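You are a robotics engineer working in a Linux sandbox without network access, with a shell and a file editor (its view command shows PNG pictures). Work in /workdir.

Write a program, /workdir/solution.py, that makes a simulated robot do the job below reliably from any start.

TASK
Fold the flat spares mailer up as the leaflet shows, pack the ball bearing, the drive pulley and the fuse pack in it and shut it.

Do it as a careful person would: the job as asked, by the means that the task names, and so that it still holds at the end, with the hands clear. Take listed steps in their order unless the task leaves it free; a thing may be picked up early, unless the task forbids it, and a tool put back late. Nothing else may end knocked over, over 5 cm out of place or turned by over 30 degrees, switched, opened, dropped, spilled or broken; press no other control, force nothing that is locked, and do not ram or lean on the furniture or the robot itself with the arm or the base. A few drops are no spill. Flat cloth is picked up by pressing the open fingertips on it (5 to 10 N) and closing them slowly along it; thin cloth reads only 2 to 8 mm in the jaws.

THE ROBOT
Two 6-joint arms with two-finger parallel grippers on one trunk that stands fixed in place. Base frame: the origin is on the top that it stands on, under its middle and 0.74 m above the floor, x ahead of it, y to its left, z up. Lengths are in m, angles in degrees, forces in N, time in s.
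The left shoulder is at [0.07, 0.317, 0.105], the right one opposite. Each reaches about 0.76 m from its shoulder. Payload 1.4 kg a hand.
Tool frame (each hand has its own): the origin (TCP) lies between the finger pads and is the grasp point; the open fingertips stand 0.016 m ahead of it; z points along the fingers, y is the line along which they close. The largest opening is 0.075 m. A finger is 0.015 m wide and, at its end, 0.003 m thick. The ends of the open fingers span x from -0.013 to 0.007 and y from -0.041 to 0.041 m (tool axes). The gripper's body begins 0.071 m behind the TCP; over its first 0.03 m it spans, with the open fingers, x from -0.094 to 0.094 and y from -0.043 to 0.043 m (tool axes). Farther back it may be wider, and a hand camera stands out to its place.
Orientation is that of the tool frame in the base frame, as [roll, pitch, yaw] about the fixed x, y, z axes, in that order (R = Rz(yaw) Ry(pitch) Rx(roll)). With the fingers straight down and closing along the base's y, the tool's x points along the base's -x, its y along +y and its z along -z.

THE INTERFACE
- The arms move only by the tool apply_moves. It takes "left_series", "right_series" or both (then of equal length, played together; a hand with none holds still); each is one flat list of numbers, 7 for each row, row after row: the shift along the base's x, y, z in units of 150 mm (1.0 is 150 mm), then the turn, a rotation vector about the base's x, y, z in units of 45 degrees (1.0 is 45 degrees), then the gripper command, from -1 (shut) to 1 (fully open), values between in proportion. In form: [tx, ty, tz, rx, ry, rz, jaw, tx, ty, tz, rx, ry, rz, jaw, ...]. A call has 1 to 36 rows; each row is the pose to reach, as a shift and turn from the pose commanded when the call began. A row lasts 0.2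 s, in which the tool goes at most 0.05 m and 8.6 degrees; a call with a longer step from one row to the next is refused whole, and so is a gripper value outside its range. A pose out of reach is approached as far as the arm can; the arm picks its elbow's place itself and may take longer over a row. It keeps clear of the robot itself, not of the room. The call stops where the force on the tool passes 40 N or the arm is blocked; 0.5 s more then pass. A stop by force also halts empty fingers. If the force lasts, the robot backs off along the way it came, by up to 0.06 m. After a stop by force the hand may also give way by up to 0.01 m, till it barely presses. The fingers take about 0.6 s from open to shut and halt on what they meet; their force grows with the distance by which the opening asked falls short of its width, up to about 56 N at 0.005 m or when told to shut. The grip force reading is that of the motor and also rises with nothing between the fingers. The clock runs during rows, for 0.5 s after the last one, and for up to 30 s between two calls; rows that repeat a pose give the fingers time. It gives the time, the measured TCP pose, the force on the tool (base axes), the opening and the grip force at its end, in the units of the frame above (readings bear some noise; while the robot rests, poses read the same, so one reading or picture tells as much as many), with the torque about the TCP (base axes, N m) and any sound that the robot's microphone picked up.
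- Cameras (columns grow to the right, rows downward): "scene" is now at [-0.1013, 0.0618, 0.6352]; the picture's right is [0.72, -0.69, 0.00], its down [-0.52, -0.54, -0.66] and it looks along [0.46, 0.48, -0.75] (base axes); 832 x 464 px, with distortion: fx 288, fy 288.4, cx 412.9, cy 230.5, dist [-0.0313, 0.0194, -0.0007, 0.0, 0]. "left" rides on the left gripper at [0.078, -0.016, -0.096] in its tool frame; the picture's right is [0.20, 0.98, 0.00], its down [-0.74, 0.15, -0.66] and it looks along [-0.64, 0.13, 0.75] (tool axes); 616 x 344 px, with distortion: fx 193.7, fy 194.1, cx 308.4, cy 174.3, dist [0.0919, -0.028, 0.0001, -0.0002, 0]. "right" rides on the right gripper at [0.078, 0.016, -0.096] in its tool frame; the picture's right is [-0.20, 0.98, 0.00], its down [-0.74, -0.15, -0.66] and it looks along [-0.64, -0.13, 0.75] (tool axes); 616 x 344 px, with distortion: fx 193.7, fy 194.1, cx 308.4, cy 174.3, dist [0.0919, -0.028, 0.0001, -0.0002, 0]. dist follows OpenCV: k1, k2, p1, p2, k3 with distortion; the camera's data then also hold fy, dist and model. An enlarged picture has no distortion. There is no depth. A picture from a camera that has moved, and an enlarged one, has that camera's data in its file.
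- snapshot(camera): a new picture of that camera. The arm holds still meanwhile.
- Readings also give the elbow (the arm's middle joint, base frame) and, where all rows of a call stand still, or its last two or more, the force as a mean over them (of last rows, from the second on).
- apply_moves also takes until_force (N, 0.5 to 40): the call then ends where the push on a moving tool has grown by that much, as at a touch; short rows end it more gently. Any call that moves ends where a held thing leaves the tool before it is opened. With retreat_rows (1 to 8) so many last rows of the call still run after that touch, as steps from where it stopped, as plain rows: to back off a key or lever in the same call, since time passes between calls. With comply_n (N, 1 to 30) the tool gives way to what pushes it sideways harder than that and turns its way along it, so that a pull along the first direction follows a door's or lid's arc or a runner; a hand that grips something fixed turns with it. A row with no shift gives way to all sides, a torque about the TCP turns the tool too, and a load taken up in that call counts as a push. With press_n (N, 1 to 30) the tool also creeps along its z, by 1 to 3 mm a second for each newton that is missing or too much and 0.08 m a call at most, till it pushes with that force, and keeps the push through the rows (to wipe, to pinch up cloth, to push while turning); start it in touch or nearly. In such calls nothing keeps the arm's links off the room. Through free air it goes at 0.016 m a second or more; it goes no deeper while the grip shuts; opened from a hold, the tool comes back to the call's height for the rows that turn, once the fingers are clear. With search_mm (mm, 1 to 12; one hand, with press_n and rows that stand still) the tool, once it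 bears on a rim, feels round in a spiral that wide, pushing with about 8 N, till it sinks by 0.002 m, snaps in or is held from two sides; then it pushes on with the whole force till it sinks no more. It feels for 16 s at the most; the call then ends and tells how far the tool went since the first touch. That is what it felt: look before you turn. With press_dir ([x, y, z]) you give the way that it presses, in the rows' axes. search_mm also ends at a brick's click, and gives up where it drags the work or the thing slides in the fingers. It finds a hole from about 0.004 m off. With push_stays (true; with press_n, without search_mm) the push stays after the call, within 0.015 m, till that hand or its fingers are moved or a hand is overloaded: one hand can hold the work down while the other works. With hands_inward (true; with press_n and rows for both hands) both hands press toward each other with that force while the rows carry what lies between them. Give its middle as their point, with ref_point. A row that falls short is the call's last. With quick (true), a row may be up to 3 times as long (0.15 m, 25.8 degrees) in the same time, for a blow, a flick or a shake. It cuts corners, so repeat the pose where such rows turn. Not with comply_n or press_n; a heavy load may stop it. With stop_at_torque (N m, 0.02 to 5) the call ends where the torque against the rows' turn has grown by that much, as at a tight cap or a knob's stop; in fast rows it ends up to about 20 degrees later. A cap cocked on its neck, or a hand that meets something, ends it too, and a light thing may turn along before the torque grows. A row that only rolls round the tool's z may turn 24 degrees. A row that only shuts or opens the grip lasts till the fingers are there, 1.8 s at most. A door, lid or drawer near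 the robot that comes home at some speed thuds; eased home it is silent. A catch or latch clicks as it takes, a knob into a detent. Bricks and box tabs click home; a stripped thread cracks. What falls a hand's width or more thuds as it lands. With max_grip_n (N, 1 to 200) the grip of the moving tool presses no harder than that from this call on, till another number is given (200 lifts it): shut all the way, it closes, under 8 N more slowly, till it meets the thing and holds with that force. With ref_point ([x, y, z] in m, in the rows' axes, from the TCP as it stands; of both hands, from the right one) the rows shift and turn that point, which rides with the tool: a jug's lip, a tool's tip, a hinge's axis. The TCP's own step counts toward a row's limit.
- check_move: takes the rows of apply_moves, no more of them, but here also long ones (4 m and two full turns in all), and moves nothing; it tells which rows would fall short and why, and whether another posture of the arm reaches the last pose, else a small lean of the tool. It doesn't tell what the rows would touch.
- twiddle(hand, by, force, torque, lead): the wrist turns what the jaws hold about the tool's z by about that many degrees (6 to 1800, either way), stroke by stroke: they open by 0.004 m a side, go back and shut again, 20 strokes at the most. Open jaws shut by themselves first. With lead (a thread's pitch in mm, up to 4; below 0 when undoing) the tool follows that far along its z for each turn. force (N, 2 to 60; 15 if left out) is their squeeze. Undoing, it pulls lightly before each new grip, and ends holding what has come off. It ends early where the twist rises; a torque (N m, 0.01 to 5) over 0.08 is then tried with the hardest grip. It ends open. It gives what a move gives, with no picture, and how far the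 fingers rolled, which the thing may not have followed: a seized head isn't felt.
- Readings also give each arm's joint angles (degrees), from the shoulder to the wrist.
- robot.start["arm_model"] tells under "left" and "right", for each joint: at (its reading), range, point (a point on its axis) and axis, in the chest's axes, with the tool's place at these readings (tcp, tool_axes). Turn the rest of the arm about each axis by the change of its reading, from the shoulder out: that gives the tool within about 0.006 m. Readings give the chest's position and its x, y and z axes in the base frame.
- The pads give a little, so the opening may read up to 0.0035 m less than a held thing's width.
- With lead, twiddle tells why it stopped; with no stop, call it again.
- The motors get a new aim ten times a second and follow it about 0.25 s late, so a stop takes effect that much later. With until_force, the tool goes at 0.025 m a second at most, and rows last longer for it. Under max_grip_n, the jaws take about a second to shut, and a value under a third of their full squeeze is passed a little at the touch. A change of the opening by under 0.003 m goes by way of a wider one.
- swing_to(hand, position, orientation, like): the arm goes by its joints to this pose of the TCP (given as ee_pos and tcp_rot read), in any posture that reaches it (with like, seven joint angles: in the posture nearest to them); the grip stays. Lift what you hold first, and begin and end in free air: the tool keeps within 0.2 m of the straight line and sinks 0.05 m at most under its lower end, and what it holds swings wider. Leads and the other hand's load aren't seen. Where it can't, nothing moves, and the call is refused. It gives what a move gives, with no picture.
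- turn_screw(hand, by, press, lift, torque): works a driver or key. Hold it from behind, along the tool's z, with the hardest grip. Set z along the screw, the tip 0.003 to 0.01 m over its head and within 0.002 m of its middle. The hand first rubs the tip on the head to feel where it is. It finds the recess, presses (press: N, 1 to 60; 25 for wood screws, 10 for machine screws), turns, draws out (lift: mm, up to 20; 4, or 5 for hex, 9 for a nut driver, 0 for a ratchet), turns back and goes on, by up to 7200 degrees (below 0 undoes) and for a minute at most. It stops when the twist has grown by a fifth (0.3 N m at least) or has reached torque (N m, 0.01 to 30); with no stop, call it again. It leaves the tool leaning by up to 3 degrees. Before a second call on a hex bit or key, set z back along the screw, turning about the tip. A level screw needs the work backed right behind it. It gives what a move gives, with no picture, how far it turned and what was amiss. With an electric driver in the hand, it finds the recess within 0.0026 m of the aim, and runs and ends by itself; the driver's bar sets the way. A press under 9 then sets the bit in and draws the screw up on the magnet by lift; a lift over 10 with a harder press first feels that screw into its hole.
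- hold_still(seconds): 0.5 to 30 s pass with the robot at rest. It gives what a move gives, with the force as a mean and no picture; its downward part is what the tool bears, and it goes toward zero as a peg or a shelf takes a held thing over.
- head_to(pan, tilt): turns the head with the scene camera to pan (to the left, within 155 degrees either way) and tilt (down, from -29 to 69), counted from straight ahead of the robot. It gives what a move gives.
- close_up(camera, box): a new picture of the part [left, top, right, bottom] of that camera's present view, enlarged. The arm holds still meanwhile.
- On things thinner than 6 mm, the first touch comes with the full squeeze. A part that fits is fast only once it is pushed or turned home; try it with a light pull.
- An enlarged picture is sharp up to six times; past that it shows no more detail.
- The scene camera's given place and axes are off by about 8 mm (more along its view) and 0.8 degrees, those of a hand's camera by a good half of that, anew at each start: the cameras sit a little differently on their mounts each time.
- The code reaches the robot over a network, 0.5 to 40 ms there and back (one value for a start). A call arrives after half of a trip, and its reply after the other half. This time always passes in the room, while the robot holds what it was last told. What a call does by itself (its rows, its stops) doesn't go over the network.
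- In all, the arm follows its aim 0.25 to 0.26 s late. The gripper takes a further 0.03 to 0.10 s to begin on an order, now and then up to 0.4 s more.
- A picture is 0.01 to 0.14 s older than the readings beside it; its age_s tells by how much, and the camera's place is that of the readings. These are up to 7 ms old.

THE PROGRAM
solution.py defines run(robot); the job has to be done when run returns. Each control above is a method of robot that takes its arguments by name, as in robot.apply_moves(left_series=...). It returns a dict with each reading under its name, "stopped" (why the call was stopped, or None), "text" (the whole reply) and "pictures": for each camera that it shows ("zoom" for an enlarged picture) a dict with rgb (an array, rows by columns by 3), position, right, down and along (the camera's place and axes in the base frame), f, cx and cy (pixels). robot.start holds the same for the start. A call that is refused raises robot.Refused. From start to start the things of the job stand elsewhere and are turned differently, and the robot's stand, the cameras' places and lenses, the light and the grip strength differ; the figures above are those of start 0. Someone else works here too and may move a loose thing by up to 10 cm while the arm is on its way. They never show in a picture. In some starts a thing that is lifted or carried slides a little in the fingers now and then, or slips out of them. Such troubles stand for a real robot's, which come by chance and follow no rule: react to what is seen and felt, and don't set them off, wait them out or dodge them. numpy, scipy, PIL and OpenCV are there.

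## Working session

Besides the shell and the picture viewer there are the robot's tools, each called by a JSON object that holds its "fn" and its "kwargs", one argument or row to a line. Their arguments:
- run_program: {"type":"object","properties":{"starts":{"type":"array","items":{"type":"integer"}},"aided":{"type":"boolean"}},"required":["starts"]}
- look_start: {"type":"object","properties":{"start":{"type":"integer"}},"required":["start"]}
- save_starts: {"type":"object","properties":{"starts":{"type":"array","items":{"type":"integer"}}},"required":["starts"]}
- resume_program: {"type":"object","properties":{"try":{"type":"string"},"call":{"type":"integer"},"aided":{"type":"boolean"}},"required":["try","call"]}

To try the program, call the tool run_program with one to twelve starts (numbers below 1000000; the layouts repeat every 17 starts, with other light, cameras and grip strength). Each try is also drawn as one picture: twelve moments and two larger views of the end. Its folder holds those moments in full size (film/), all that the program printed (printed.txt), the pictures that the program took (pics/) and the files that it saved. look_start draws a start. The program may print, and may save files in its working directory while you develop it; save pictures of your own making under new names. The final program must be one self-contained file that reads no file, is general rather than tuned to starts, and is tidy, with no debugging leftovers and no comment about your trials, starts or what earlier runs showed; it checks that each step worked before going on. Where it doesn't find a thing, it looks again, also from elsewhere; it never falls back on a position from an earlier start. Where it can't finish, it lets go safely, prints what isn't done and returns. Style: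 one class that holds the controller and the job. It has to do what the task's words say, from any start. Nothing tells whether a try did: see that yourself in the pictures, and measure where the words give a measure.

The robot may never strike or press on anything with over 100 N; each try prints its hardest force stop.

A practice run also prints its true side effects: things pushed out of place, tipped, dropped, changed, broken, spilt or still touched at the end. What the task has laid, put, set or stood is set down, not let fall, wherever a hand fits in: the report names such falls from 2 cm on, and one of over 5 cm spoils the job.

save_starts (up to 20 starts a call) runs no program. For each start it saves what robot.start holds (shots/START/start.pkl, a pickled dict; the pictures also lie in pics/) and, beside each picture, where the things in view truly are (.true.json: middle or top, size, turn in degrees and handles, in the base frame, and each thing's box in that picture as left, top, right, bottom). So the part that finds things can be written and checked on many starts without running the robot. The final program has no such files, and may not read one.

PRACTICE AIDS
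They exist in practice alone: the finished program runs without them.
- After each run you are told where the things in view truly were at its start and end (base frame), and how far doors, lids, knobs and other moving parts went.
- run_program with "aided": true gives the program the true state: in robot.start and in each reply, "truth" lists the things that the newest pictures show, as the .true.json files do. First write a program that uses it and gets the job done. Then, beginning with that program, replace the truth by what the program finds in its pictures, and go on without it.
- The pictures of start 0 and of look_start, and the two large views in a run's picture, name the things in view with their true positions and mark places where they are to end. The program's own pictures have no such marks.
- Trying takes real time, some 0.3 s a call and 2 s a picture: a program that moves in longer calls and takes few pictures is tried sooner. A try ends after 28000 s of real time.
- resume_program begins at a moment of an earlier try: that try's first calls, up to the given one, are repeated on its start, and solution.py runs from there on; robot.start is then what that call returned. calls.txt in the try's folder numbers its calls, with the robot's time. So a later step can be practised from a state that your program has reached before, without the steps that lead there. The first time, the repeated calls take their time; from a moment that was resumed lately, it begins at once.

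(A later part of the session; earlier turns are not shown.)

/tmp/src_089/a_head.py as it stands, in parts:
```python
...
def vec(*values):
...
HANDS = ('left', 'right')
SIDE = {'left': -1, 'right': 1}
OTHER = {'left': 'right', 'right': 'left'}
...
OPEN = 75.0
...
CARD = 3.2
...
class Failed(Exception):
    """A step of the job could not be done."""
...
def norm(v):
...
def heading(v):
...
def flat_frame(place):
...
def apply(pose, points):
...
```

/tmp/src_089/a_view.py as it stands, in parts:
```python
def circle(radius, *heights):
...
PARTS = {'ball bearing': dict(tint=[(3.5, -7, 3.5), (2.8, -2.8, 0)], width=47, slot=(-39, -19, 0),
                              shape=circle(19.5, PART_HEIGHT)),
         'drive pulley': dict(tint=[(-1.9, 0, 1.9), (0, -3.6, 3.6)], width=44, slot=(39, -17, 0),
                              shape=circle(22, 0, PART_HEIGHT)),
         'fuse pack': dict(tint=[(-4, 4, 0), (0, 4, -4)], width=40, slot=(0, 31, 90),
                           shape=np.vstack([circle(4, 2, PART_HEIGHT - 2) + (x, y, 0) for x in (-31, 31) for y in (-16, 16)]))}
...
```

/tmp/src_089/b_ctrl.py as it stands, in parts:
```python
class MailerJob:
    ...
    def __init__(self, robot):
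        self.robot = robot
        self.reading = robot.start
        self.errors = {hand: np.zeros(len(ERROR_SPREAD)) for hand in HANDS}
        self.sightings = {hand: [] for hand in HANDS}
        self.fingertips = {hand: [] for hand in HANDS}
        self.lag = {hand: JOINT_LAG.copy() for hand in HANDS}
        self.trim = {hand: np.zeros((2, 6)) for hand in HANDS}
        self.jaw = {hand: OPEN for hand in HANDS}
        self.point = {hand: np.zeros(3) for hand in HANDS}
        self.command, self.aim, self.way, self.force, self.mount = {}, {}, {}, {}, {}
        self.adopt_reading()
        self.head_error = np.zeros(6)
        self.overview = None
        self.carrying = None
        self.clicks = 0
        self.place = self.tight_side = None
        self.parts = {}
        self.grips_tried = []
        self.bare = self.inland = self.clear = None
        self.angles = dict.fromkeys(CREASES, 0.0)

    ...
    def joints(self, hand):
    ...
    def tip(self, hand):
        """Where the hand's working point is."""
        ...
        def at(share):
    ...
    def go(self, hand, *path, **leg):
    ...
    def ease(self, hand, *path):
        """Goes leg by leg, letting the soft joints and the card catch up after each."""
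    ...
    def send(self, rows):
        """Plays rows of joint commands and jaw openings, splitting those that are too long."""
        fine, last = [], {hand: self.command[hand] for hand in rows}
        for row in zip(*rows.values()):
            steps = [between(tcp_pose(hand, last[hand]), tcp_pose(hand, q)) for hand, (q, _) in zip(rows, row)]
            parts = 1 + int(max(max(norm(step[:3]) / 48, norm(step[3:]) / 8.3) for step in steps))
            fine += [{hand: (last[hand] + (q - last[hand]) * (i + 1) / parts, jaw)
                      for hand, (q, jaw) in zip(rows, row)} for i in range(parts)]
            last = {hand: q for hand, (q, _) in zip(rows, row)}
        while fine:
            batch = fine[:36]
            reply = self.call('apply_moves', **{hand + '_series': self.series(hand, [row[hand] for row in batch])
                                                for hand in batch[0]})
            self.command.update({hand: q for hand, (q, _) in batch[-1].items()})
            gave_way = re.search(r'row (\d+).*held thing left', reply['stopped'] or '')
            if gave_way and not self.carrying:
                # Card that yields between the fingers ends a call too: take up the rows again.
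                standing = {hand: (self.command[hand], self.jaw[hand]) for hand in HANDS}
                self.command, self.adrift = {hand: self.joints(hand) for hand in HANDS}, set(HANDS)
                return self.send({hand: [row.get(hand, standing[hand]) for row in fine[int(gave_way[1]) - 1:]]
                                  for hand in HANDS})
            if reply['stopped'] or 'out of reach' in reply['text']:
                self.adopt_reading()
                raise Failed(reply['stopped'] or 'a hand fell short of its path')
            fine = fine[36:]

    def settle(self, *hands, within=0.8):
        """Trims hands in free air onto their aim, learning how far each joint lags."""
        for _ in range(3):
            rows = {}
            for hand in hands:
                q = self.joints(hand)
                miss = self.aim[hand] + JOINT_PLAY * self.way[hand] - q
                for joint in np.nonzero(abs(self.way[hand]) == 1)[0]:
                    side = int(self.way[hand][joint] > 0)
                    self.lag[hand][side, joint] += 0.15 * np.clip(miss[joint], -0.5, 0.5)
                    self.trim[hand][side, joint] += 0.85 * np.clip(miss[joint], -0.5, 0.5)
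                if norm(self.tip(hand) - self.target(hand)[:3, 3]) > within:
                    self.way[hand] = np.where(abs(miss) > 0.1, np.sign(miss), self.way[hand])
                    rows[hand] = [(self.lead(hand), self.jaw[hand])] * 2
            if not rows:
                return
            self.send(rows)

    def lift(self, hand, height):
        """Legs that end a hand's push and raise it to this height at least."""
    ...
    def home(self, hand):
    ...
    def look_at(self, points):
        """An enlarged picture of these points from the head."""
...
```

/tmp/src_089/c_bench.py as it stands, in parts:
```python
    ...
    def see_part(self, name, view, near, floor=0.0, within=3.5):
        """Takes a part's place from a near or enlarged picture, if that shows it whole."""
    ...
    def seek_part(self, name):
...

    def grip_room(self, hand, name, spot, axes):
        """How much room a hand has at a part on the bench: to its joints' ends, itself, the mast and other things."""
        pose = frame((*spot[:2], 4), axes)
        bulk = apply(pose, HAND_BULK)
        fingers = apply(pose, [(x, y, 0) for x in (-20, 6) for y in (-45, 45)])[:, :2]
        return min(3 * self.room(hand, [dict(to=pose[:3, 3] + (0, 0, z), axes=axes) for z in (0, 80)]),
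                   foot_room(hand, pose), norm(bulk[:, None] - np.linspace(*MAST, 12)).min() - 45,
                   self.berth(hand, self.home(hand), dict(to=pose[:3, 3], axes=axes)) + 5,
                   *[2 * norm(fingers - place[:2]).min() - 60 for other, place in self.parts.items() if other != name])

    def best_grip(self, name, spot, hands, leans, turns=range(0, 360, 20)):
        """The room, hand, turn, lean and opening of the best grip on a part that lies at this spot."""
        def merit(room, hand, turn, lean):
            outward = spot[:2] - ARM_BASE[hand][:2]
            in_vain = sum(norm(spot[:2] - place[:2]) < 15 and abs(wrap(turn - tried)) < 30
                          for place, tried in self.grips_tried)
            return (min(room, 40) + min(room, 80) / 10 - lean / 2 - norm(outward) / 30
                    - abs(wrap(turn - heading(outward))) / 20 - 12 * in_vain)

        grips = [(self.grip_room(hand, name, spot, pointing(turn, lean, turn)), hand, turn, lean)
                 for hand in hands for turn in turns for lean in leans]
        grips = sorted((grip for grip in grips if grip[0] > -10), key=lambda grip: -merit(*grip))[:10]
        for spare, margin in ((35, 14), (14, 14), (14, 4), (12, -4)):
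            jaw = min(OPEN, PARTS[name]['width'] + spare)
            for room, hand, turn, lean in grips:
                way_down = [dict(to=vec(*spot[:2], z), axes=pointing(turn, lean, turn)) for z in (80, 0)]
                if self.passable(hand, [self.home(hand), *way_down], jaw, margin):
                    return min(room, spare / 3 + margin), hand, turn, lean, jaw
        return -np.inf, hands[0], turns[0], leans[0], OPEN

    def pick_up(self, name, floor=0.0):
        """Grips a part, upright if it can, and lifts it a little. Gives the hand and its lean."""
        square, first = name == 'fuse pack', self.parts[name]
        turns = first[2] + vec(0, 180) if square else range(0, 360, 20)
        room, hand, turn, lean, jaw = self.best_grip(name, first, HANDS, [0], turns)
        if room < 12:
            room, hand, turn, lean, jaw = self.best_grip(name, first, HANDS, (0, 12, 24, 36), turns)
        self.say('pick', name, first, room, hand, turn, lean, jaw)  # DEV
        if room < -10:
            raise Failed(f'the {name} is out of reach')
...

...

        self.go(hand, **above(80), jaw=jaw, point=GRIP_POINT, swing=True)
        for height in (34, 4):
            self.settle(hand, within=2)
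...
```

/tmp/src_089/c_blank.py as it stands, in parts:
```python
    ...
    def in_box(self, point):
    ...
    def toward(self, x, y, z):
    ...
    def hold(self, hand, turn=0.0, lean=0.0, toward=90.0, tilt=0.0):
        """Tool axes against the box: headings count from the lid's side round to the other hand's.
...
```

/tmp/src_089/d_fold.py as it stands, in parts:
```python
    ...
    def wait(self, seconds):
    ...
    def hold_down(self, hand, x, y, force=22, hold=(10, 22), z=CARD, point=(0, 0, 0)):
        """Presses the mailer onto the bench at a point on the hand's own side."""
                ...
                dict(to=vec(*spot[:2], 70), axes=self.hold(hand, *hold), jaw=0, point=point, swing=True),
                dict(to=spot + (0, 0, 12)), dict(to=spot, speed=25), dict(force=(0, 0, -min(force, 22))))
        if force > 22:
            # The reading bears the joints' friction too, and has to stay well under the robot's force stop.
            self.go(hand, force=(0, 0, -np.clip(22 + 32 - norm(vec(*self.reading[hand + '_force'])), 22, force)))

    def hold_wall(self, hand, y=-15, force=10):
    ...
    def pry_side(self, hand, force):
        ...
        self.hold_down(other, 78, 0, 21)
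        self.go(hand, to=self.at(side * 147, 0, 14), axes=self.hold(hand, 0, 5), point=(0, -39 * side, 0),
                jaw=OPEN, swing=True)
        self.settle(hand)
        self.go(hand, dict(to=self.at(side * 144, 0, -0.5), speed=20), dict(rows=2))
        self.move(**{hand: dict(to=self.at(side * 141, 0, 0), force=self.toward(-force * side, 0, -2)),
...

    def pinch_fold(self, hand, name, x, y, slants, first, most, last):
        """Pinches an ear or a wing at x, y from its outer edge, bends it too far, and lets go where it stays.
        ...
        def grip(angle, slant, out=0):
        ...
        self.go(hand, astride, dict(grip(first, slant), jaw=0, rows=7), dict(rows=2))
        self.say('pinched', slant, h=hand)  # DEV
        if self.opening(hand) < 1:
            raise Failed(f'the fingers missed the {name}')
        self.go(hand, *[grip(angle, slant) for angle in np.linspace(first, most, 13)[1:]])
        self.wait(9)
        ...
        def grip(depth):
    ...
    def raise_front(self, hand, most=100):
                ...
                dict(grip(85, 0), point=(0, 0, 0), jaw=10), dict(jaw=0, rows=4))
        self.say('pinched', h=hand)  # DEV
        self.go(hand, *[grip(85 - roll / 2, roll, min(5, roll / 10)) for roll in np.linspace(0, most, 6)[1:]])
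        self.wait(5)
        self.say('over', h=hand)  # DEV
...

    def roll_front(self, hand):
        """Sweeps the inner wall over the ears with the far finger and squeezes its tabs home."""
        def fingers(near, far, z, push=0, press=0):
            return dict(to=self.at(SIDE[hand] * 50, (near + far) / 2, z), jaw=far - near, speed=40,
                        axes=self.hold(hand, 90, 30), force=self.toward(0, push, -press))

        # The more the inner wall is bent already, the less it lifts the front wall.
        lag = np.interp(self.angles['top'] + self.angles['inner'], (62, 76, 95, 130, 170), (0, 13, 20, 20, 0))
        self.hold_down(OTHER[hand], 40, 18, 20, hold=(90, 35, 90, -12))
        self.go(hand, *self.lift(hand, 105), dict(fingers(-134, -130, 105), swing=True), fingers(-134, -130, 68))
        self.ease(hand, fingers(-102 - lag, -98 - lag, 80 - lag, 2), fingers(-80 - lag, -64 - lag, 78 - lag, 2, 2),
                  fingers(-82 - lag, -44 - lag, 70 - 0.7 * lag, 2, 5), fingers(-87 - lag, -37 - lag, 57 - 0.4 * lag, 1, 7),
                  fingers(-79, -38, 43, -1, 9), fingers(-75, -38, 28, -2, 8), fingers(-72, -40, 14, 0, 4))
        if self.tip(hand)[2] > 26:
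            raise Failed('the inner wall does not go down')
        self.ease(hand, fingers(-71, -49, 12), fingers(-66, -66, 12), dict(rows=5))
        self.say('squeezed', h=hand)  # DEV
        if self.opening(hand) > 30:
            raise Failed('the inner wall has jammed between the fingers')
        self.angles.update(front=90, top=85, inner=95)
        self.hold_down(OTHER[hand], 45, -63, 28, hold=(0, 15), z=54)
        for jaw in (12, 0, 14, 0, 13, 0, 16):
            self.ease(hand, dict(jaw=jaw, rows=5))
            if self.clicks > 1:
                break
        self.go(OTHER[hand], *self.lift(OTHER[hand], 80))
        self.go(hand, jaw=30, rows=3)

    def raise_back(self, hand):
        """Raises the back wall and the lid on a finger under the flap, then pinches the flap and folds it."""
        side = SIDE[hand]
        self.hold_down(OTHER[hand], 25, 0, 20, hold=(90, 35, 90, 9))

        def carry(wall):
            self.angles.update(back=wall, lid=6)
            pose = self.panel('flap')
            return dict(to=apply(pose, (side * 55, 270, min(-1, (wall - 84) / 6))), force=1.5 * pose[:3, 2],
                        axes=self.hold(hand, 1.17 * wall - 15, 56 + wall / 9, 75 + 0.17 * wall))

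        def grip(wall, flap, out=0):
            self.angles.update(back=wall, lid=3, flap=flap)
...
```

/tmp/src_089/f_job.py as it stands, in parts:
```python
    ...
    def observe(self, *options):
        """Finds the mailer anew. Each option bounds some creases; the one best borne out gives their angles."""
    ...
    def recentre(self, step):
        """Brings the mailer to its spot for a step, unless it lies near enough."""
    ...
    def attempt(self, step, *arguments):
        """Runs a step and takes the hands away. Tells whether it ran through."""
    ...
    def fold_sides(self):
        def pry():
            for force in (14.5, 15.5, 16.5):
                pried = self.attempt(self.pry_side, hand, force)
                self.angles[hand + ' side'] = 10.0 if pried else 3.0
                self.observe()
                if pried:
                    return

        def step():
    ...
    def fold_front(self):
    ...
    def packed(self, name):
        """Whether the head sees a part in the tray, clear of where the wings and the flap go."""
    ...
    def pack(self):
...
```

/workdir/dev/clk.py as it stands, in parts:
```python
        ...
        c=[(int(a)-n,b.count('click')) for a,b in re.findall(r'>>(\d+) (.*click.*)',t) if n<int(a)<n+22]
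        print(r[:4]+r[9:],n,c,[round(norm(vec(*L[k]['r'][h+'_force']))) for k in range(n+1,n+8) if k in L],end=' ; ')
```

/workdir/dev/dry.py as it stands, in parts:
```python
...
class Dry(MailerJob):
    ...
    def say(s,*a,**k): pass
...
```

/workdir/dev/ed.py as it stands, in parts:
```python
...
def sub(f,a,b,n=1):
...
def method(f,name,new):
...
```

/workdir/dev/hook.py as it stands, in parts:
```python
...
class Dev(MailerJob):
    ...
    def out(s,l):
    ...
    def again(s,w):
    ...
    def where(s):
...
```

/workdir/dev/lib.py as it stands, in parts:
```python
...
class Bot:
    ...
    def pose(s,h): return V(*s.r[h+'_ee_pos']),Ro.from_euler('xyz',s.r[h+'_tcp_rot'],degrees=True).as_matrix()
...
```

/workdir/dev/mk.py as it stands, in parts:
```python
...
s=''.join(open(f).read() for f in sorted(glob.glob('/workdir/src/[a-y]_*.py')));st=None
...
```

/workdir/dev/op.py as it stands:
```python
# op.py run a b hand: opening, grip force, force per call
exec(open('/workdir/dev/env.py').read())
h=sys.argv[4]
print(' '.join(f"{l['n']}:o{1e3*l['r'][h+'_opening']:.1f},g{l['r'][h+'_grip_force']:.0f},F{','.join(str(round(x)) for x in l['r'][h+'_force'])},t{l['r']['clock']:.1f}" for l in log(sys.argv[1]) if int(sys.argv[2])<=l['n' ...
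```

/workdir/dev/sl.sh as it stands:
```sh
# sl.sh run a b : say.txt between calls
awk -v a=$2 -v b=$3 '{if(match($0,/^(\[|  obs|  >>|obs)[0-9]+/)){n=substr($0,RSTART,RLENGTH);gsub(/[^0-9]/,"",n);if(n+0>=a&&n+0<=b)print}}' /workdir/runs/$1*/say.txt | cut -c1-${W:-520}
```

```bash
cd /workdir; sed -i "s/if k in L\]/if k in L and h+'_force' in L[k]['r']]/" dev/clk.py; cat > /tmp/e.py <<'E'
exec(open('/workdir/dev/ed.py').read())
sub('b_ctrl.py',"""                # Card that yields between the fingers ends a call too: take up the rows again.
                standing = {hand: (self.command[hand], self.jaw[hand]) for hand in HANDS}
                self.command, self.adrift = {hand: self.joints(hand) for hand in HANDS}, set(HANDS)
                return self.send({hand: [row.get(hand, standing[hand]) for row in fine[int(gave_way[1]) - 1:]]
                                  for hand in HANDS})
""","""                return self.take_up(fine[int(gave_way[1]) - 1:])
""")
sub('b_ctrl.py',"""    def settle(""",'''    def take_up(self, left_over):
        """Card that yields between the fingers ends a call too; this plays the rest of its rows."""
        rows = {}
        for hand in HANDS:
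            standing, opening = (self.command[hand], self.jaw[hand]), self.opening(hand)
            # A small change of the opening would go by way of a wide one, and let the card spring out.
            rows[hand] = [(q, opening if jaw and abs(jaw - opening) < 3.2 else jaw)
                          for q, jaw in (row.get(hand, standing) for row in left_over)]
        self.command, self.adrift = {hand: self.joints(hand) for hand in HANDS}, set(HANDS)
        self.send(rows)

    def settle(''')
sub('d_fold.py',"to=self.at(side * 147, 0, 14), axes=self.hold(hand, 0, 5)","to=self.at(side * 148, 0, 14), axes=self.hold(hand, 0, 5)")
sub('d_fold.py',"dict(to=self.at(side * 144, 0, -0.5), speed=20), dict(rows=2))","dict(to=self.at(side * 146, 0, -1), speed=20), dict(force=(0, 0, -2), rows=2))")
sub('f_job.py',"""            for force in (14.5, 15.5, 16.5):
                pried = self.attempt(self.pry_side, hand, force)
                self.angles[hand + ' side'] = 10.0 if pried else 3.0
                self.observe()
                if pried:
                    return
""","""            for force in (14.5, 15.5, 16.5):
                pried = self.attempt(self.pry_side, hand, force)
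                self.observe({hand + ' side': (0, 15 if pried else 95)})
                if pried or self.angles[hand + ' side'] > 20:
                    return
""")
method('d_fold.py','roll_front','''    def roll_front(self, hand):
        """Sweeps the inner wall over the ears with the far finger and squeezes it flat against them."""
        def fingers(near, far, z, push=0, press=0, rise=0):
            return dict(to=self.at(SIDE[hand] * 48, (near + far) / 2, z + rise / 2), jaw=np.hypot(far - near, rise), speed=40,
                        axes=self.hold(hand, 90, 30, 90, heading((far - near, rise))), force=self.toward(0, push, -press))

        if self.top_bent:
            # The inner wall overhangs the ears already, so the near finger raises the front wall under it.
            over, behind = fingers(-128, -88, 80, rise=28), fingers(-128, -88, 34, rise=28)
            path = [fingers(-100, -60, 35, 2, rise=28), fingers(-82, -42, 36, 3, rise=24), fingers(-72, -36, 36, 3, 2, 14),
                    fingers(-77, -37, 38, 0, 8, 3)]
        else:
            # The more the inner wall is bent already, the less it lifts the front wall.
            lag = np.interp(self.angles['top'] + self.angles['inner'], (62, 76, 95), (0, 13, 17))
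            over, behind = fingers(-134, -130, 105), fingers(-134, -130, 68)
            path = [fingers(-102 - lag, -98 - lag, 80 - lag, 2), fingers(-80 - lag, -64 - lag, 78 - lag, 2, 2),
                    fingers(-82 - lag, -44 - lag, 70 - 0.7 * lag, 2, 5), fingers(-87 - lag, -37 - lag, 57 - 0.4 * lag, 1, 7),
                    fingers(-79, -38, 43, -1, 9)]
        self.hold_down(OTHER[hand], 40, 18, 20, hold=(90, 35, 90, -12))
        self.go(hand, *self.lift(hand, 105), dict(over, swing=True), behind)
        self.ease(hand, *path, fingers(-75, -38, 28, -2, 8), fingers(-72, -40, 14, 0, 4))
        if self.tip(hand)[2] > 26:
            raise Failed('the inner wall does not go down')
        self.ease(hand, fingers(-71, -49, 12), fingers(-66, -66, 12), dict(rows=5))
        self.say('squeezed', h=hand)  # DEV
        if self.opening(hand) > 30:
            raise Failed('the inner wall has jammed between the fingers')
        self.top_bent = True
        self.seat_tabs(hand)
        self.go(hand, jaw=30, rows=3)

    def seat_tabs(self, hand):
        """Presses on the wall's top with the other hand and eases the squeeze till both tabs click home."""
        self.angles.update(front=90, top=85, inner=95)
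        for force in (21, 24, 27):
            with suppress(Failed):
                self.hold_down(OTHER[hand], 45, -63, force, hold=(0, 15), z=54)
                for jaw in (12, 0, 14, 0):
                    if self.clicks < 2:
                        self.ease(hand, dict(jaw=jaw, rows=5))
            if self.clicks > 1:
                break
        self.go(OTHER[hand], *self.lift(OTHER[hand], 80))
''')
sub('d_fold.py',"""dict(force=(0, 0, -min(force, 22))))
        if force > 22:
            # The reading bears the joints' friction too, and has to stay well under the robot's force stop.
            self.go(hand, force=(0, 0, -np.clip(22 + 32 - norm(vec(*self.reading[hand + '_force'])), 22, force)))
""","""dict(force=(0, 0, -force)))
""")
sub('b_ctrl.py',"        self.clicks = 0\n","        self.clicks, self.top_bent = 0, False\n")
E
python3 /tmp/e.py; cat > dev/x.py <<'E'
ONCE=False
def main(s):
    s.top_bent=True;s.fold_front();s.say('done',s.clicks)
E
python3 dev/mk.py dev/x.py 089_start29 319; python3 dev/dry.py dev/x.py 089_start29 319 2>&1 | tail -5
```

```text
    main(s);print('dry time',round(s.t))
    ~~~~^^^
  File "<string>", line 3, in main
  File "<string>", line 1732, in fold_front
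TypeError: Dry.recentre() takes 1 positional argument but 2 were given
```

{"fn": "resume_program", "kwargs": {
  "try": "089_start29",
  "call": 319,
  "aided": true
}}

```text
start 29: the program ran to its end; ended at 775 s after 23 calls; force stops 1, the hardest at 40 N; side effects: none; picture: runs/090_start29/film.png
truly, at the start (base frame, m): flat spares mailer middle [0.16, 0.082, 0.002], turned -65.0 degrees; ball bearing middle [0.043, -0.106, 0.009], turned -71.0 degrees; flat spares mailer inside top [0.162, 0.083, 0.003], turned -65.0 degrees; drive pulley middle [0.002, 0.481, 0.009], turned -38.0 degrees; fuse pack middle [0.145, -0.188, 0.009], turned -38.0 degrees; flat spares mailer lid flap middle [0.399, 0.196, 0.002], turned to 0.0 degrees (shut 90.0, open 0.0); leaflet middle [0.454, -0.246, 0.133], turned -88.0 degrees; flat spares mailer left lid wing middle [0.281, 0.256, 0.002], turned to 0.0 degrees (shut 90.0, open 0.0); flat spares mailer lid middle [0.324, 0.16, 0.002], turned to -0.0 degrees (shut 90.0, open 0.0); flat spares mailer left back ear middle [0.194, 0.226, 0.002], turned to 0.0 degrees (shut 90.0, open 0.0); flat spares mailer right lid wing middle [0.371, 0.066, 0.002], turned to 0.0 degrees (shut 90.0, open 0.0); flat spares mailer back wall middle [0.244, 0.122, 0.002], turned to -0.0 degrees (shut 90.0, open 0.0); parts carton middle [0.487, 0.53, 0.032], turned -90.0 degrees; parts bin middle [0.475, 0.53, 0.038], turned -92.0 degrees; flat spares mailer right side middle [0.21, -0.022, 0.002], turned to 0.0 degrees (shut 90.0, open 0.0); flat spares mailer right back ear middle [0.293, 0.018, 0.002], turned to 0.0 degrees (shut 90.0, open 0.0)
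truly, at the end (base frame, m): flat spares mailer middle [0.251, 0.082, 0.002], turned -77.0 degrees; flat spares mailer inside top [0.253, 0.082, 0.003], turned -77.0 degrees; drive pulley middle [0.002, 0.481, 0.009], turned -38.0 degrees; fuse pack middle [0.145, -0.188, 0.009], turned -38.0 degrees; flat spares mailer left side middle [0.231, 0.171, 0.026], turned to 89.4 degrees (shut 90.0, open 0.0); flat spares mailer left back ear middle [0.299, 0.159, 0.026], turned to 93.2 degrees (shut 90.0, open 0.0); flat spares mailer left lid wing middle [0.407, 0.225, 0.002], turned to 0.2 degrees (shut 90.0, open 0.0); leaflet middle [0.464, -0.241, 0.133], turned -91.0 degrees; flat spares mailer back wall middle [0.342, 0.103, 0.002], turned to -0.0 degrees (shut 90.0, open 0.0); flat spares mailer wall top middle [0.187, 0.067, 0.05], turned to 84.9 degrees (shut 90.0, open 0.0); flat spares mailer inner wall middle [0.191, 0.068, 0.027], turned to 94.2 degrees (shut 90.0, open 0.0); flat spares mailer front wall middle [0.184, 0.066, 0.026], turned to 89.4 degrees (shut 90.0, open 0.0); flat spares mailer lid middle [0.428, 0.122, 0.002], turned to 0.0 degrees (shut 90.0, open 0.0); flat spares mailer right back ear middle [0.329, 0.033, 0.026], turned to 92.4 degrees (shut 90.0, open 0.0); flat spares mailer right side middle [0.272, -0.008, 0.026], turned to 89.4 degrees (shut 90.0, open 0.0); flat spares mailer lid flap middle [0.509, 0.141, 0.002], turned to 0.0 degrees (shut 90.0, open 0.0)
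truly, parts that move: flat spares mailer lid flap turns from 90 (shut) to 0 (open) degrees: 0 at the start, 0 to 0 on the way, 0 at the end; flat spares mailer left lid wing turns from 90 (shut) to 0 (open) degrees: 0 at the start, 0 to 0.3 on the way, 0.2 at the end; flat spares mailer lid turns from 90 (shut) to 0 (open) degrees: -0 at the start, -0.1 to 0.2 on the way, 0 at the end; flat spares mailer left back ear turns from 90 (shut) to 0 (open) degrees: 0 at the start, -39.8 to 157 on the way, 93.2 at the end; flat spares mailer right lid wing turns from 90 (shut) to 0 (open) degrees: 0 at the start, 0 to 0.3 on the way, 0.3 at the end; flat spares mailer back wall turns from 90 (shut) to 0 (open) degrees: -0 at the start, -0.8 to 1.6 on the way, -0 at the end; flat spares mailer right side turns from 90 (shut) to 0 (open) degrees: 0 at the start, 0 to 153 on the way, 89.4 at the end; flat spares mailer right back ear turns from 90 (shut) to 0 (open) degrees: 0 at the start, -52.7 to 156.2 on the way, 92.4 at the end
[327] 52,-77.1,48.2 F5,-5,-1 56/34/77/90/90 ;322 50,-57.8,50.2 F6,-7,-2 85/34/77/90/90 ;323 48,-55.1,43.3 F4,-7,1 90/34/77/90/90 ;324 53,-54.2,28.3 F2,-4,0 83/38/97/89/90 ;325 62,-69.7,9.5 F2,-3,-1 90/49/118/90/90 ;326 59,-64.0,5.6 F0,0,4 89/48/114/90/89 ;327 | 252,83,1,-76,0 fw=89 iw=114 wt=48
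  >>328 stopped in row 1 (right hand): the held thing left the tool; the commanded pose is now the measured one
[331] 57,-59.1,5.8 F-2,5,-2 89/46/114/90/89 ;329 57,-65.9,6.1 F-2,7,1 91/57/122/90/89 ;330 57,-65.8,6.1 F-3,7,-1 91/57/122/90/89 ;331 | 251,83,1,-76,0 fw=91 iw=122 wt=57
[331] squeezed r:[56.5 -67.2 6.1] F[-3 7 -1] o8 | 251,83,1,-76,0
[333] 54,-66.1,6.4 F0,3,-2 90/69/110/90/89 ;333 | 250,81,2,-77,0 iw=110 wt=69
[334] 55,-66.3,6.4 F-1,1,1 90/70/110/90/89 ;334 | 251,81,2,-77,0 iw=110
  >>335 heard: click, click
[335] 54,-66.6,6.5 F-2,2,-1 90/86/94/90/89 ;335 | 251,81,2,-77,0 iw=94 wt=86
obs342 [236.2 85.8 -77.1] err[ 0.6 -0.5 -0.1] 205 1.00 front=89+1 top=85-13 inner=94-0
obs342 [236.7 86.5 -77.3] err[ 1.1 0.1 -0.2] 140 0.88 ls=89-0 rs=89-2 front=89-25 top=85-68 inner=94-52
[342] done 2 | 251,82,2,-77,0 fw=89 wt=85
[342] end t= 774.6 | 251,82,2,-77,0
```

```bash
cd /workdir; python3 dev/op.py 089_start12 500 530 right | tr ' ' '\n' | cut -d, -f1 | tr '\n' ' '; W=200 sh dev/sl.sh 089_start12 495 535 | grep -E "pick|TROUBLE|gripped"; W=200 sh dev/sl.sh 089_start57 500 580 | grep -E "pick|TROUBLE|gripped"; python3 dev/op.py 089_start57 520 560 right | tr ' ' '\n' | cut -d, -f1 | tr '\n' ' '; W=200 sh dev/sl.sh 089_start46 330 400 | grep -E "pick|TROUBLE|gripped|park"; W=300 sh dev/sl.sh 089_start58 300 316
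```

```text
504:o75.0 506:o75.0 507:o75.0 508:o75.0 509:o75.0 511:o75.0 512:o75.0 513:o75.0 514:o75.0 515:o75.0 516:o75.0 517:o75.0 518:o75.0 [503] pick fuse pack [140.8 -198. 141.] 18.4 right 321.0 0 75.0 | 216,30,2,-81,0
[511] TROUBLE put_in a hand fell short of its path | 216,30,2,-81,0
[521] pick ball bearing [24.9 -148.4 -105.] 25.7 right 0 0 75.0 | 283,11,2,-92,0
[529] TROUBLE put_in a hand fell short of its path | 283,11,2,-92,0
[544] pick ball bearing [-4.6 -151.9 152.6] 13.8 right 240 0 75.0 | 283,11,2,-92,0
[549] TROUBLE put_in a hand fell short of its path | 283,11,2,-92,0
522:o75.0 523:o75.0 525:o75.0 526:o75.0 527:o75.0 529:o74.9 530:o74.9 531:o74.9 532:o75.0 533:o75.0 534:o75.0 535:o75.0 536:o75.0 545:o75.0 546:o75.0 548:o74.9 549:o74.9 550:o74.7 551:o74.7 552:o75.0 553:o75.0 554:o75.0 555:o75.0 556:o75.0 557:o75.0 [347] pick ball bearing [-36.4 -83. 262.5] 9.9 right 220 0 75.0 | 216,34,2,-82,0
[349] TROUBLE put_in a hand fell short of its path | 216,34,2,-82,0
[369] pick ball bearing [-36.4 -83. 262.5] 19.0 right 100 36 75.0 | 216,34,2,-82,0
[378] gripped [-46. -89.1 172.5] [-46. -91. 2.9] 40.6 | 216,34,2,-82,0
obs304 [281.5 24.7 -88.5] err[0.7 0.2 0.2] 164 1.00 ls=84-1 rs=87-1 lfe=94-2
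[304] OK 3 fold_ears | 285,26,2,-88,0 lfe=94 rs=87
[306] lifted l:[-87.9 -7.1 59.1] F[-3 -7 -2] o2 r:[108.3 -147.6 12.8] F[1 1 5] o73 | 287,22,27,-89,6 ls=86
[308] down l:[-90.3 -6.1 74.7] F[1 0 -3] o25 r:[66.7 -145.9 2.4] F[1 1 3] o73 | 281,30,12,-89,4 bw=1 fw=2 iw=2 ls=88 wt=2
[310] pinched r:[87.7 -83. 64.7] F[5 3 5] o0 | 281,34,1,-90,0 bw=0 fw=79 iw=5 wt=5
[312] over r:[69.5 -102.9 37.2] F[2 -6 0] o0 | 281,34,1,-90,0 fw=42 iw=0 wt=0
[313] free r:[56.8 -98.2 101.9] F[0 -3 -3] o24 | 281,34,1,-90,0
obs316 [277.4 33.3 -90.6] err[0.7 0.7 0. ] 152 1.00 ls=88-0 rs=87-1 front=42-26 inner=0+76
[316] AGAIN ['front', 'inner'] | 281,34,2,-90,0
```

```bash
cd /workdir; for f in runs/0[789]*/say.txt; do grep -v "^  (" $f | grep -B2 -E "TROUBLE.*(held thing|not in the fingers|no longer)" | grep -v ">>" | cut -c1-60 | tr '\n' ' ' | sed "s|^\(.\)|$(echo $f | cut -d/ -f2) \1|;s/$/\n/"; done | grep . | cut -c1-260; grep -h "slid " runs/08[3-9]*/say.txt | awk '{print $3}' | sort -n | tr '\n' ' '; grep -l thud runs/0[789]*/say.txt
```

```text
083_start12 [43] park (np.float64(34.23450743454545), np.float64(180.0), [45] TROUBLE <lambda> stopped in row 10 (right hand): the he 
083_start8 [450] gripped [266. 557. 112.5] [266.1 557.7 3.7] 42.2 | 286 [454] TROUBLE put_in stopped in row 11 (left hand): the held obs462 [264.1 12.9 -90.8] err[ 0.4 -0.1 -0.2] 193 0.99 [464] pick drive pulley [266. 557. 112.5] 42.3 left 60 0 | 2 [467] TROUB
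084_start40 [49] park (np.float64(36.04496067709952), np.float64(144.0), [51] TROUBLE <lambda> stopped in row 11 (right hand): the he 
084_start44 obs353 [283.2 -0.5 -89.9] err[-0.1 -0. 0. ] 187 0.99 [355] pick ball bearing [517.2 295.8 -592.5] 14.5 left 120 0 [358] TROUBLE put_in the ball bearing is no longer there | 2 -- obs446 [283.2 -0.5 -89.9] err[-0.1 -0. 0. ] 203 1.00 [448] pick fuse p
086_start40 [60] park (np.float64(36.04487769630966), np.float64(144.0), [61] TROUBLE <lambda> stopped in row 1 (right hand): the hel 
089_start12 [441] gripped [228.3 -246.9 -334.7] [228.1 -245.5 3.7] 45.1  [442] TROUBLE put_in stopped in row 4 (right hand): the held 
089_start58 [45] gripped [380.2 11.8 7.5] [380.6 13.2 3.3] 41.9 | 305,33 [46] TROUBLE <lambda> stopped in row 4 (left hand): the held 
-5.2 -4.5 -4.1 -3.9 -3.5 -3.1 -3.1 -2.7 -2.6 -2.6 -2.6 -2.2 -2.1 -2.0 -1.9 -1.7 -1.7 -1.7 -1.6 -1.5 -1.5 -1.5 -1.5 -1.5 -1.5 -1.4 -1.4 -1.4 -1.2 -1.2 -1.2 -1.2 -1.2 -1.2 -1.1 -1.1 -1.1 -1.0 -1.0 -1.0 -1.0 -1.0 -1.0 -0.9 -0.9 -0.8 -0.8 -0.8 -0.8 -0.7 -0.6 -0.5 -0.5 -0.5 -0.4 -0.3 -0.3 -0.3 -0.3 -0.2 -0.2 -0.2 -0.2 -0.2 -0.1 0.0 0.0 0.0 0.0 0.0 0.0 0.1 0.1 0.1 0.2 0.2 0.2 0.2 0.3 0.3 0.3 0.4 0.4 0.4 0.4 0.4 0.5 0.5 0.5 0.6 0.6 0.6 0.6 0.6 0.6 0.7 0.7 0.7 0.8 0.8 0.8 0.8 0.8 0.9 0.9 0.9 0.9 0.9 0.9 0.9 0.9 1.0 1.0 1.0 1.0 1.1 1.1 1.1 1.1 1.1 1.1 1.1 1.2 1.2 1.3 1.3 1.3 1.4 1.5 1.5 1.5 1.5 1.5 1.6 1.6 1.6 1.6 1.7 1.7 1.8 1.8 1.8 1.8 1.9 1.9 1.9 2.0 2.1 2.1 2.1 2.1 2.1 2.1 2.2 2.3 2.4 2.4 2.5 2.7 2.8 3.0 3.0 3.1 3.2 3.2 3.2 3.2 3.2 3.2 3.2 3.3 3.3 3.5 3.5 3.7 3.8 3.8 4.1 4.3 5.1 5.2 5.2 5.2 6.7 7.1 8.3 9.7 12.0 12.0 12.0 
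```

```bash
cd /workdir; cat > /tmp/e.py <<'E'
exec(open('/workdir/dev/ed.py').read())
sub('d_fold.py',"""        self.say('pinched', slant, h=hand)  # DEV
        if self.opening(hand) < 1:
            raise Failed(f'the fingers missed the {name}')
""","""        self.check_pinch(hand, name)
""")
sub('d_fold.py',"""    def pinch_fold(""","""    def check_pinch(self, hand, name):
        self.say('pinched', h=hand)  # DEV
        if self.opening(hand) < 1:
            raise Failed(f'the fingers missed the {name}')

    def pinch_fold(""")
sub('d_fold.py',"""        self.say('pinched', h=hand)  # DEV
        self.go(hand, *[grip(85""","""        self.check_pinch(hand, 'inner wall')
        self.go(hand, *[grip(85""")
sub('d_fold.py',"""        self.say('pinched', h=hand)  # DEV
        self.wait(6)
""","""        self.check_pinch(hand, 'flap')
        self.wait(6)
""")
sub('c_bench.py',"""    def grip_room(""",'''    def inside_tray(self, points):
        """How far inside the tray's walls points lie."""
        x, y, _ = self.in_box(points).T
        return np.minimum(91 - abs(x), 63 - abs(y))

    def grip_room(''')
sub('c_bench.py',"""        return min(3 * self.room(""","""        wall_room = np.inf
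        if self.angles['front']:
            girth = apply(pose, [(x, y * (PARTS[name]['width'] / 2 + 22), -47) for x in (-50, 6) for y in (-1, 1)])
            wall_room = 2 * (np.sign(self.inside_tray(pose[:3, 3])) * self.inside_tray(girth)).min()
        return min(wall_room, 3 * self.room(""")
sub('c_bench.py',"""            jaw = min(OPEN, PARTS[name]['width'] + spare)
            for room, hand, turn, lean in grips:
""","""            for room, hand, turn, lean in grips:
                jaw = min(OPEN, PARTS[name]['width'] + min(spare, 14 + max(room, 0)))
""")
sub('c_bench.py',"def pick_up(self, name, floor=0.0):","def pick_up(self, name):")
sub('c_bench.py',"""        turns = first[2] + vec(0, 180) if square else range(0, 360, 20)
        room, hand, turn, lean, jaw = self.best_grip(name, first, HANDS, [0], turns)
        if room < 12:""","""        floor = CARD if self.angles['front'] and self.inside_tray(first * (1, 1, 0)) > 0 else 0.0
        turns = first[2] + vec(0, 180) if square else range(0, 360, 20)
        room, hand, turn, lean, jaw = self.best_grip(name, first, HANDS, [0], turns)
        if room < 12 and not floor:""")
sub('c_bench.py',"        for height in (34, 4):","        for height in (56 if floor else 34, 4):")
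E
python3 /tmp/e.py; cat > dev/x.py <<'E'
ONCE=False
def main(s):
    for name,slot in (('ball bearing',(-10,-33,0)),('fuse pack',(10,-28,90))):
        old=PARTS[name]['slot'];PARTS[name]['slot']=slot
        s.attempt(s.put_in,name);s.observe();s.say(s.packed(name));s.where();PARTS[name]['slot']=old
        s.attempt(s.put_in,name);s.observe();s.say(s.packed(name));s.where()
E
grep -h "OK 6" runs/089_start51/say.txt
```

```text
[384] OK 6 fold_wings | 285,14,2,-95,0 l=-1 rlw=90
```

```bash
cd /workdir; sed -i 's/(10,-28,90)/(38,-5,20)/' dev/x.py; Q=1 python3 dev/mk.py dev/x.py 089_start51 384
```

```text
(no output)
```

{"fn": "resume_program", "kwargs": {
  "try": "089_start51",
  "call": 384,
  "aided": true
}}

```text
start 51: the program ran to its end; ended at 1080 s after 98 calls; force stops 0; side effects: none; picture: runs/091_start51/film.png
truly, at the start (base frame, m): flat spares mailer middle [0.2, 0.208, 0.002], turned 95.0 degrees; ball bearing middle [0.303, 0.433, 0.009], turned 164.0 degrees; flat spares mailer inside top [0.198, 0.208, 0.003], turned 95.0 degrees; drive pulley middle [0.269, 0.004, 0.009], turned 158.0 degrees; fuse pack middle [0.357, 0.532, 0.009], turned -174.0 degrees; leaflet middle [-0.041, 0.591, 0.133], turned 78.0 degrees; flat spares mailer right side middle [0.19, 0.323, 0.002], turned to 0.0 degrees (shut 90.0, open 0.0); flat spares mailer right back ear middle [0.098, 0.315, 0.002], turned to 0.0 degrees (shut 90.0, open 0.0); flat spares mailer right front ear middle [0.284, 0.331, 0.002], turned to -0.0 degrees (shut 90.0, open 0.0); flat spares mailer right lid wing middle [0.007, 0.297, 0.002], turned to 0.0 degrees (shut 90.0, open 0.0); flat spares mailer back wall middle [0.107, 0.2, 0.002], turned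 to -0.0 degrees (shut 90.0, open 0.0); flat spares mailer front wall middle [0.293, 0.216, 0.002], turned to -0.0 degrees (shut 90.0, open 0.0); flat spares mailer wall top middle [0.32, 0.218, 0.002], turned to -0.0 degrees (shut 90.0, open 0.0); flat spares mailer inner wall middle [0.347, 0.221, 0.002], turned to -0.0 degrees (shut 90.0, open 0.0); flat spares mailer lid middle [0.019, 0.192, 0.002], turned to -0.0 degrees (shut 90.0, open 0.0); flat spares mailer left front ear middle [0.304, 0.101, 0.002], turned to -0.0 degrees (shut 90.0, open 0.0)
truly, at the end (base frame, m): flat spares mailer middle [0.285, 0.014, 0.002], turned -95.0 degrees; ball bearing middle [0.271, 0.054, 0.012], turned 136.0 degrees; flat spares mailer inside top [0.287, 0.014, 0.003], turned -95.0 degrees; drive pulley middle [0.198, 0.426, 0.009], turned 157.0 degrees; fuse pack middle [0.315, 0.01, 0.012], turned 86.0 degrees; flat spares mailer left side middle [0.292, 0.105, 0.026], turned to 89.4 degrees (shut 90.0, open 0.0); flat spares mailer right side middle [0.278, -0.077, 0.026], turned to 89.5 degrees (shut 90.0, open 0.0); flat spares mailer left back ear middle [0.355, 0.073, 0.026], turned to 92.1 degrees (shut 90.0, open 0.0); flat spares mailer right front ear middle [0.214, -0.043, 0.026], turned to 89.6 degrees (shut 90.0, open 0.0); flat spares mailer right back ear middle [0.344, -0.056, 0.026], turned to 92.3 degrees (shut 90.0, open 0.0); flat spares mailer right lid wing middle [0.435, -0.085, 0.078], turned to 90.4 degrees (shut 90.0, open 0.0); flat spares mailer left lid wing middle [0.449, 0.088, 0.078], turned to 90.8 degrees (shut 90.0, open 0.0); flat spares mailer wall top middle [0.219, 0.019, 0.05], turned to 82.8 degrees (shut 90.0, open 0.0);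 flat spares mailer inner wall middle [0.223, 0.019, 0.027], turned to 96.2 degrees (shut 90.0, open 0.0); flat spares mailer front wall middle [0.216, 0.019, 0.026], turned to 89.4 degrees (shut 90.0, open 0.0); flat spares mailer back wall middle [0.374, 0.007, 0.015], turned to 32.9 degrees (shut 90.0, open 0.0)
truly, parts that move: flat spares mailer right side turns from 90 (shut) to 0 (open) degrees: 0 at the start, 0 to 158.6 on the way, 89.5 at the end; flat spares mailer right back ear turns from 90 (shut) to 0 (open) degrees: 0 at the start, -71.3 to 156.7 on the way, 92.3 at the end; flat spares mailer right front ear turns from 90 (shut) to 0 (open) degrees: -0 at the start, -71.3 to 156.8 on the way, 89.6 at the end; flat spares mailer right lid wing turns from 90 (shut) to 0 (open) degrees: 0 at the start, 0 to 152 on the way, 90.4 at the end; flat spares mailer back wall turns from 90 (shut) to 0 (open) degrees: -0 at the start, -0.9 to 85.4 on the way, 32.9 at the end; flat spares mailer front wall turns from 90 (shut) to 0 (open) degrees: -0 at the start, -0 to 90.7 on the way, 89.4 at the end; flat spares mailer wall top turns from 90 (shut) to 0 (open) degrees: -0 at the start, -0.1 to 84.3 on the way, 82.8 at the end; flat spares mailer inner wall turns from 90 (shut) to 0 (open) degrees: -0 at the start, -0 to 137.1 on the way, 96.2 at the end
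```

```bash
cd /workdir; grep -v "^  (\|^obs" runs/091*/say.txt | cut -c1-200
```

```text
[386] pick ball bearing [296.9 430.6 7.5] 25.7 left 20 0 75.0 | 285,14,2,-95,0
[394] gripped [289.7 433.2 -525.] [288.7 434.6 3.5] 46.0 | 285,14,2,-95,0
[404] slid -1.0 | 285,14,2,-95,0
[409] True | 285,14,2,-95,0
  parts b[-11.9 -31.   12. ]t0 d[-404.3 -118.7    9. ]t0 f[-522.3   31.6    9. ]t0
[411] pick ball bearing [247.2 26.8 121.8] 25.7 left 0 0 75.0 | 285,14,2,-95,0
[420] gripped [245. 27.3 -150.] [244.8 26.7 8.7] 45.5 | 285,14,2,-95,0
[430] slid 1.1 | 285,14,2,-95,0
[435] True | 285,14,2,-95,0
  parts b[-39.  -17.1  12. ]t0 d[-404.3 -118.7    9. ]t0 f[-522.3   31.6    9. ]t0
[437] pick fuse pack [348.6 529.9 6.3] 24.7 left 6.3 0 75.0 | 285,14,2,-95,0
[446] gripped [343.9 532.9 6.3] [342.8 534. 3.8] 39.0 | 285,14,2,-95,0
[454] slid -2.1 | 285,14,2,-95,0
[459] True | 285,14,2,-95,0
  parts b[-39.  -17.1  12. ]t0 d[-404.3 -118.7    9. ]t0 f[37.2 -4.1 12. ]t0
[461] pick fuse pack [271.1 -23.2 154.] -3.0 right 154.0 0 54 | 285,14,2,-95,0
[469] gripped [268.4 -23.4 155.8] [267.2 -22.9 5.8] 39.0 | 285,14,2,-95,0
[477] slid 0.4 | 285,14,2,-95,0
[482] True | 285,14,2,-95,0
  parts b[-39.  -17.1  12. ]t0 d[-404.3 -118.7    9. ]t0 f[ 1.4 30.2 12. ]t0
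[482] end t= 1078.9 | 285,14,2,-95,0
```

```bash
cd /workdir; cat > /tmp/e.py <<'E'
exec(open('/workdir/dev/ed.py').read())
method('f_job.py','packed','''    def packed(self, name, slack):
        """Whether the head sees a part near its place in the tray, clear of where the wings and the flap go."""
        view = self.look_at(apply(flat_frame(self.place), circle(120, 20)))
        if not self.see_part(name, view, self.place, CARD, within=7):
            return False
        x, y, _ = self.in_box(self.parts[name] * (1, 1, 0))
        return abs(x) < 60 and -31 < y < 44 and norm(vec(x, y) - PARTS[name]['slot'][:2]) < slack
''')
method('f_job.py','pack','''    def pack(self):
        for name in PARTS:
            for tries in range(7):
                if name not in self.parts:
                    self.seek_part(name)
                self.recentre('tray')
                self.attempt(self.put_in, name)
                self.observe()
                if self.packed(name, 20 if tries < 3 else np.inf):
                    break
            else:
                raise Failed(f'the {name} would not go into the mailer')
''')
E
python3 /tmp/e.py; cat dev/final.py; cat src/a_track.py
```

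```text
# builds the final solution.py
import glob,re
s=''.join(open(f).read() for f in sorted(glob.glob('/workdir/src/[a-y]_*.py')))
s=''.join(l for l in s.splitlines(True) if '# DEV' not in l)
s=re.sub(r'(\S)\n(    # -----)',r'\1\n\n\2',s)
s=s.rstrip('\n')+'\n\n\ndef run(robot):\n    MailerJob(robot).work()\n'
assert not re.search(r'self\.(say|note|again|WATCH|T|tie|compare|drawmap)\b',s)
compile(s,'solution.py','exec');open('/workdir/solution.py','w').write(s);print(len(s.splitlines()),'lines',max(map(len,s.splitlines())))
def panel_edges(name):
    """Points and directions along a panel's cut edges, in the flat blank."""
    points, directions = along_polygon(np.array([(x, y, CARD / 2) for x, y in PANELS[name]]), 4)
    cut = np.ones(len(points), bool)
    for child, (parent, x, y, outward) in CREASES.items():
        if name in (child, parent):
            cut &= abs((points - (x, y, 0)) @ rot(z=outward)[:, 0]) > 0.8
    if name == 'base':
        return points, directions, cut, np.zeros(len(points), bool)
    _, x, y, outward = CREASES[name]
    return points, directions, cut, abs((points - (x, y, 0)) @ rot(z=outward)[:, 0]) < 0.8


EDGES = {name: panel_edges(name) for name in PANELS}
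HULLS = {name: ConvexHull(corners).equations for name, corners in PANELS.items()}


def mailer_edges(angles, eye, hide=True):
    """The mailer's edges as seen from `eye`, in the box frame: points, directions and which are in sight."""
    poses = {name: folding(name, angles) for name in PANELS}
    eyes = {name: (eye - pose[:3, 3]) @ pose[:3, :3] for name, pose in poses.items()}
    parts = []
    for name, (points, directions, cut, crease) in EDGES.items():
        outward, angle = directions @ rot(z=90), angles.get(name, 0)
        shows_cut = ((eyes[name] - points) * outward).sum(1, keepdims=True) > 0
        face = np.where(shows_cut | crease[:, None], 0, vec(0, 0, np.sign(eyes[name][2]) * CARD / 2))
        shows_crease = (name in MIDDLE_PANELS and angle > 30
                        and min(unit(eyes[panel])[2] for panel in (name, CREASES[name][0])) < -0.3)
        parts.append((apply(poses[name], points + face), directions @ poses[name][:3, :3].T,
                      cut | crease & shows_crease, np.full(len(points), name)))
    points, directions, seen, owners = map(np.concatenate, zip(*parts))
    for name, pose in poses.items() if hide else ():
        local = (points - pose[:3, 3]) @ pose[:3, :3]
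        depth = (CARD / 2 - local[:, 2]) * np.sign(eyes[name][2])
        crossing = local + (eyes[name] - local) * (depth / (abs(depth) + abs(eyes[name][2])))[:, None]
        inside = (crossing[:, :2] @ HULLS[name][:, :2].T + HULLS[name][:, 2]).max(1) < 0
        seen &= ~(inside & (depth > 0.3) & (owners != name))
    return points, directions, seen


def edge_maps(view):
    """How clearly the picture shows an edge, from 0 to 1, for eight headings of its normal."""
    light = np.log(cv2.GaussianBlur(view['rgb'], (0, 0), 1) + 25)
    light = np.dstack([light.mean(-1), 1.5 * (light[..., 0] - light[..., 2])])
    down, right = np.gradient(light, axis=(0, 1))
    power = np.array([cv2.GaussianBlur(((right * np.cos(a) + down * np.sin(a)) ** 2).sum(-1), (0, 0), 1.3)
                      for a in np.arange(8) * np.pi / 8])
    return (power / (power + max(10 * np.median(power), 3e-4))).astype(np.float32), power


def normal_bins(normals):
    return np.round(np.arctan2(normals[:, 1], normals[:, 0]) * 8 / np.pi).astype(int) % 8


def fit_mailer(view, place, angles, ranges, slide=36):
    """Fits the part-folded mailer's place and creases to a picture.

    The creases in `ranges` are searched between their bounds, the others are only trimmed. Gives
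    the weight of the evidence, the share of the edges that the picture bears out, the place and the angles.
    """
    sharp, power = edge_maps(view)
    ridges = sharp * power / (maximum_filter(power, (1, 7, 7)) + 1e-9)
    size = vec(*sharp.shape[:0:-1]) - 1

    def edges_in_view(place, angles):
        camera = np.linalg.inv(flat_frame(place)) @ view['pose']
        points, directions, seen = mailer_edges(angles, camera[:3, 3])
        pixels, normals = edge_normals(view, points, directions, camera)
        weights = seen * in_picture(view, pixels) * norm(project(view, points + directions, camera) - pixels)
        return points, pixels, normals, weights

    def support(pixels, normals, weights):
        columns, rows = np.moveaxis(np.round(pixels.clip(0, size)).astype(int), -1, 0)
        return (soft[normal_bins(normals), rows, columns] - 0.2) @ weights

    def best_place(place, angles, slide, step):
        points, _, normals, weights = edges_in_view(place, angles)
        used, steps = weights > 0, np.arange(-slide, slide + 0.1, step)
        shifts = np.array([(x, y, 0) for x in steps for y in steps])
        scores = np.array([support(project(view, apply(flat_frame(place + (0, 0, turn)), points[used])
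                                           + shifts[:, None]), normals[used], weights[used]) for turn in steps / 2.5])
        turn, shift = np.unravel_index(scores.argmax(), scores.shape)
        return place + shifts[shift] + (0, 0, steps[turn] / 2.5)

    angles = {**angles, **{name: np.clip(angles[name], *bounds) for name, bounds in ranges.items()}}
    for reach, step in ((slide, 4), (6, 1.5)):
        soft = gaussian_filter(ridges, (0, 0.6 * step, 0.6 * step))
        place = best_place(place, angles, reach, step)
        for name, (low, high) in ranges.items():
            angles[name] = max(np.arange(low, high + 0.1, 2.5),
                               key=lambda angle: support(*edges_in_view(place, {**angles, name: angle})[1:]))

    first = x = np.append(place, list(angles.values()))
    spread = np.append((20, 20, 10), [4 + np.ptp(ranges.get(name, 0)) / 5 for name in angles])
    for reach in (6, 4, 3):
        _, pixels, normals, weights = edges_in_view(x[:3], dict(zip(angles, x[3:])))
        offsets = np.arange(-reach, reach + 0.1, 0.25)
        line = pixels[:, None] + offsets[:, None] * normals[:, None]
        where = [normal_bins(normals)[:, None] + 0 * offsets, line[..., 1], line[..., 0]]
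        peaks = map_coordinates(power, where, order=1).argmax(1)
        clear = map_coordinates(sharp, where, order=1).max(1)
        good = (weights > 0) & (clear > 0.35) & (abs(offsets[peaks]) < reach)
        edges = pixels + offsets[peaks, None] * normals
        eye = apply(np.linalg.inv(flat_frame(x)), view['pose'][:3, 3])

        def misfit(x):
            points = apply(flat_frame(x), mailer_edges(dict(zip(angles, x[3:])), eye, hide=False)[0])
            gaps = ((project(view, points) - edges) * normals).sum(1) * np.sqrt(weights) * clear
            return np.append(gaps[good], 2 * (x - first) / spread)

        x = least_squares(misfit, x, loss='soft_l1', x_scale=spread, max_nfev=4).x
    evidence = weights @ (clear * np.exp(-offsets[peaks] ** 2 / 8) - 0.45)
    return evidence, weights @ (clear > 0.4) / (weights.sum() + 1e-6), x[:3], dict(zip(angles, x[3:]))
```

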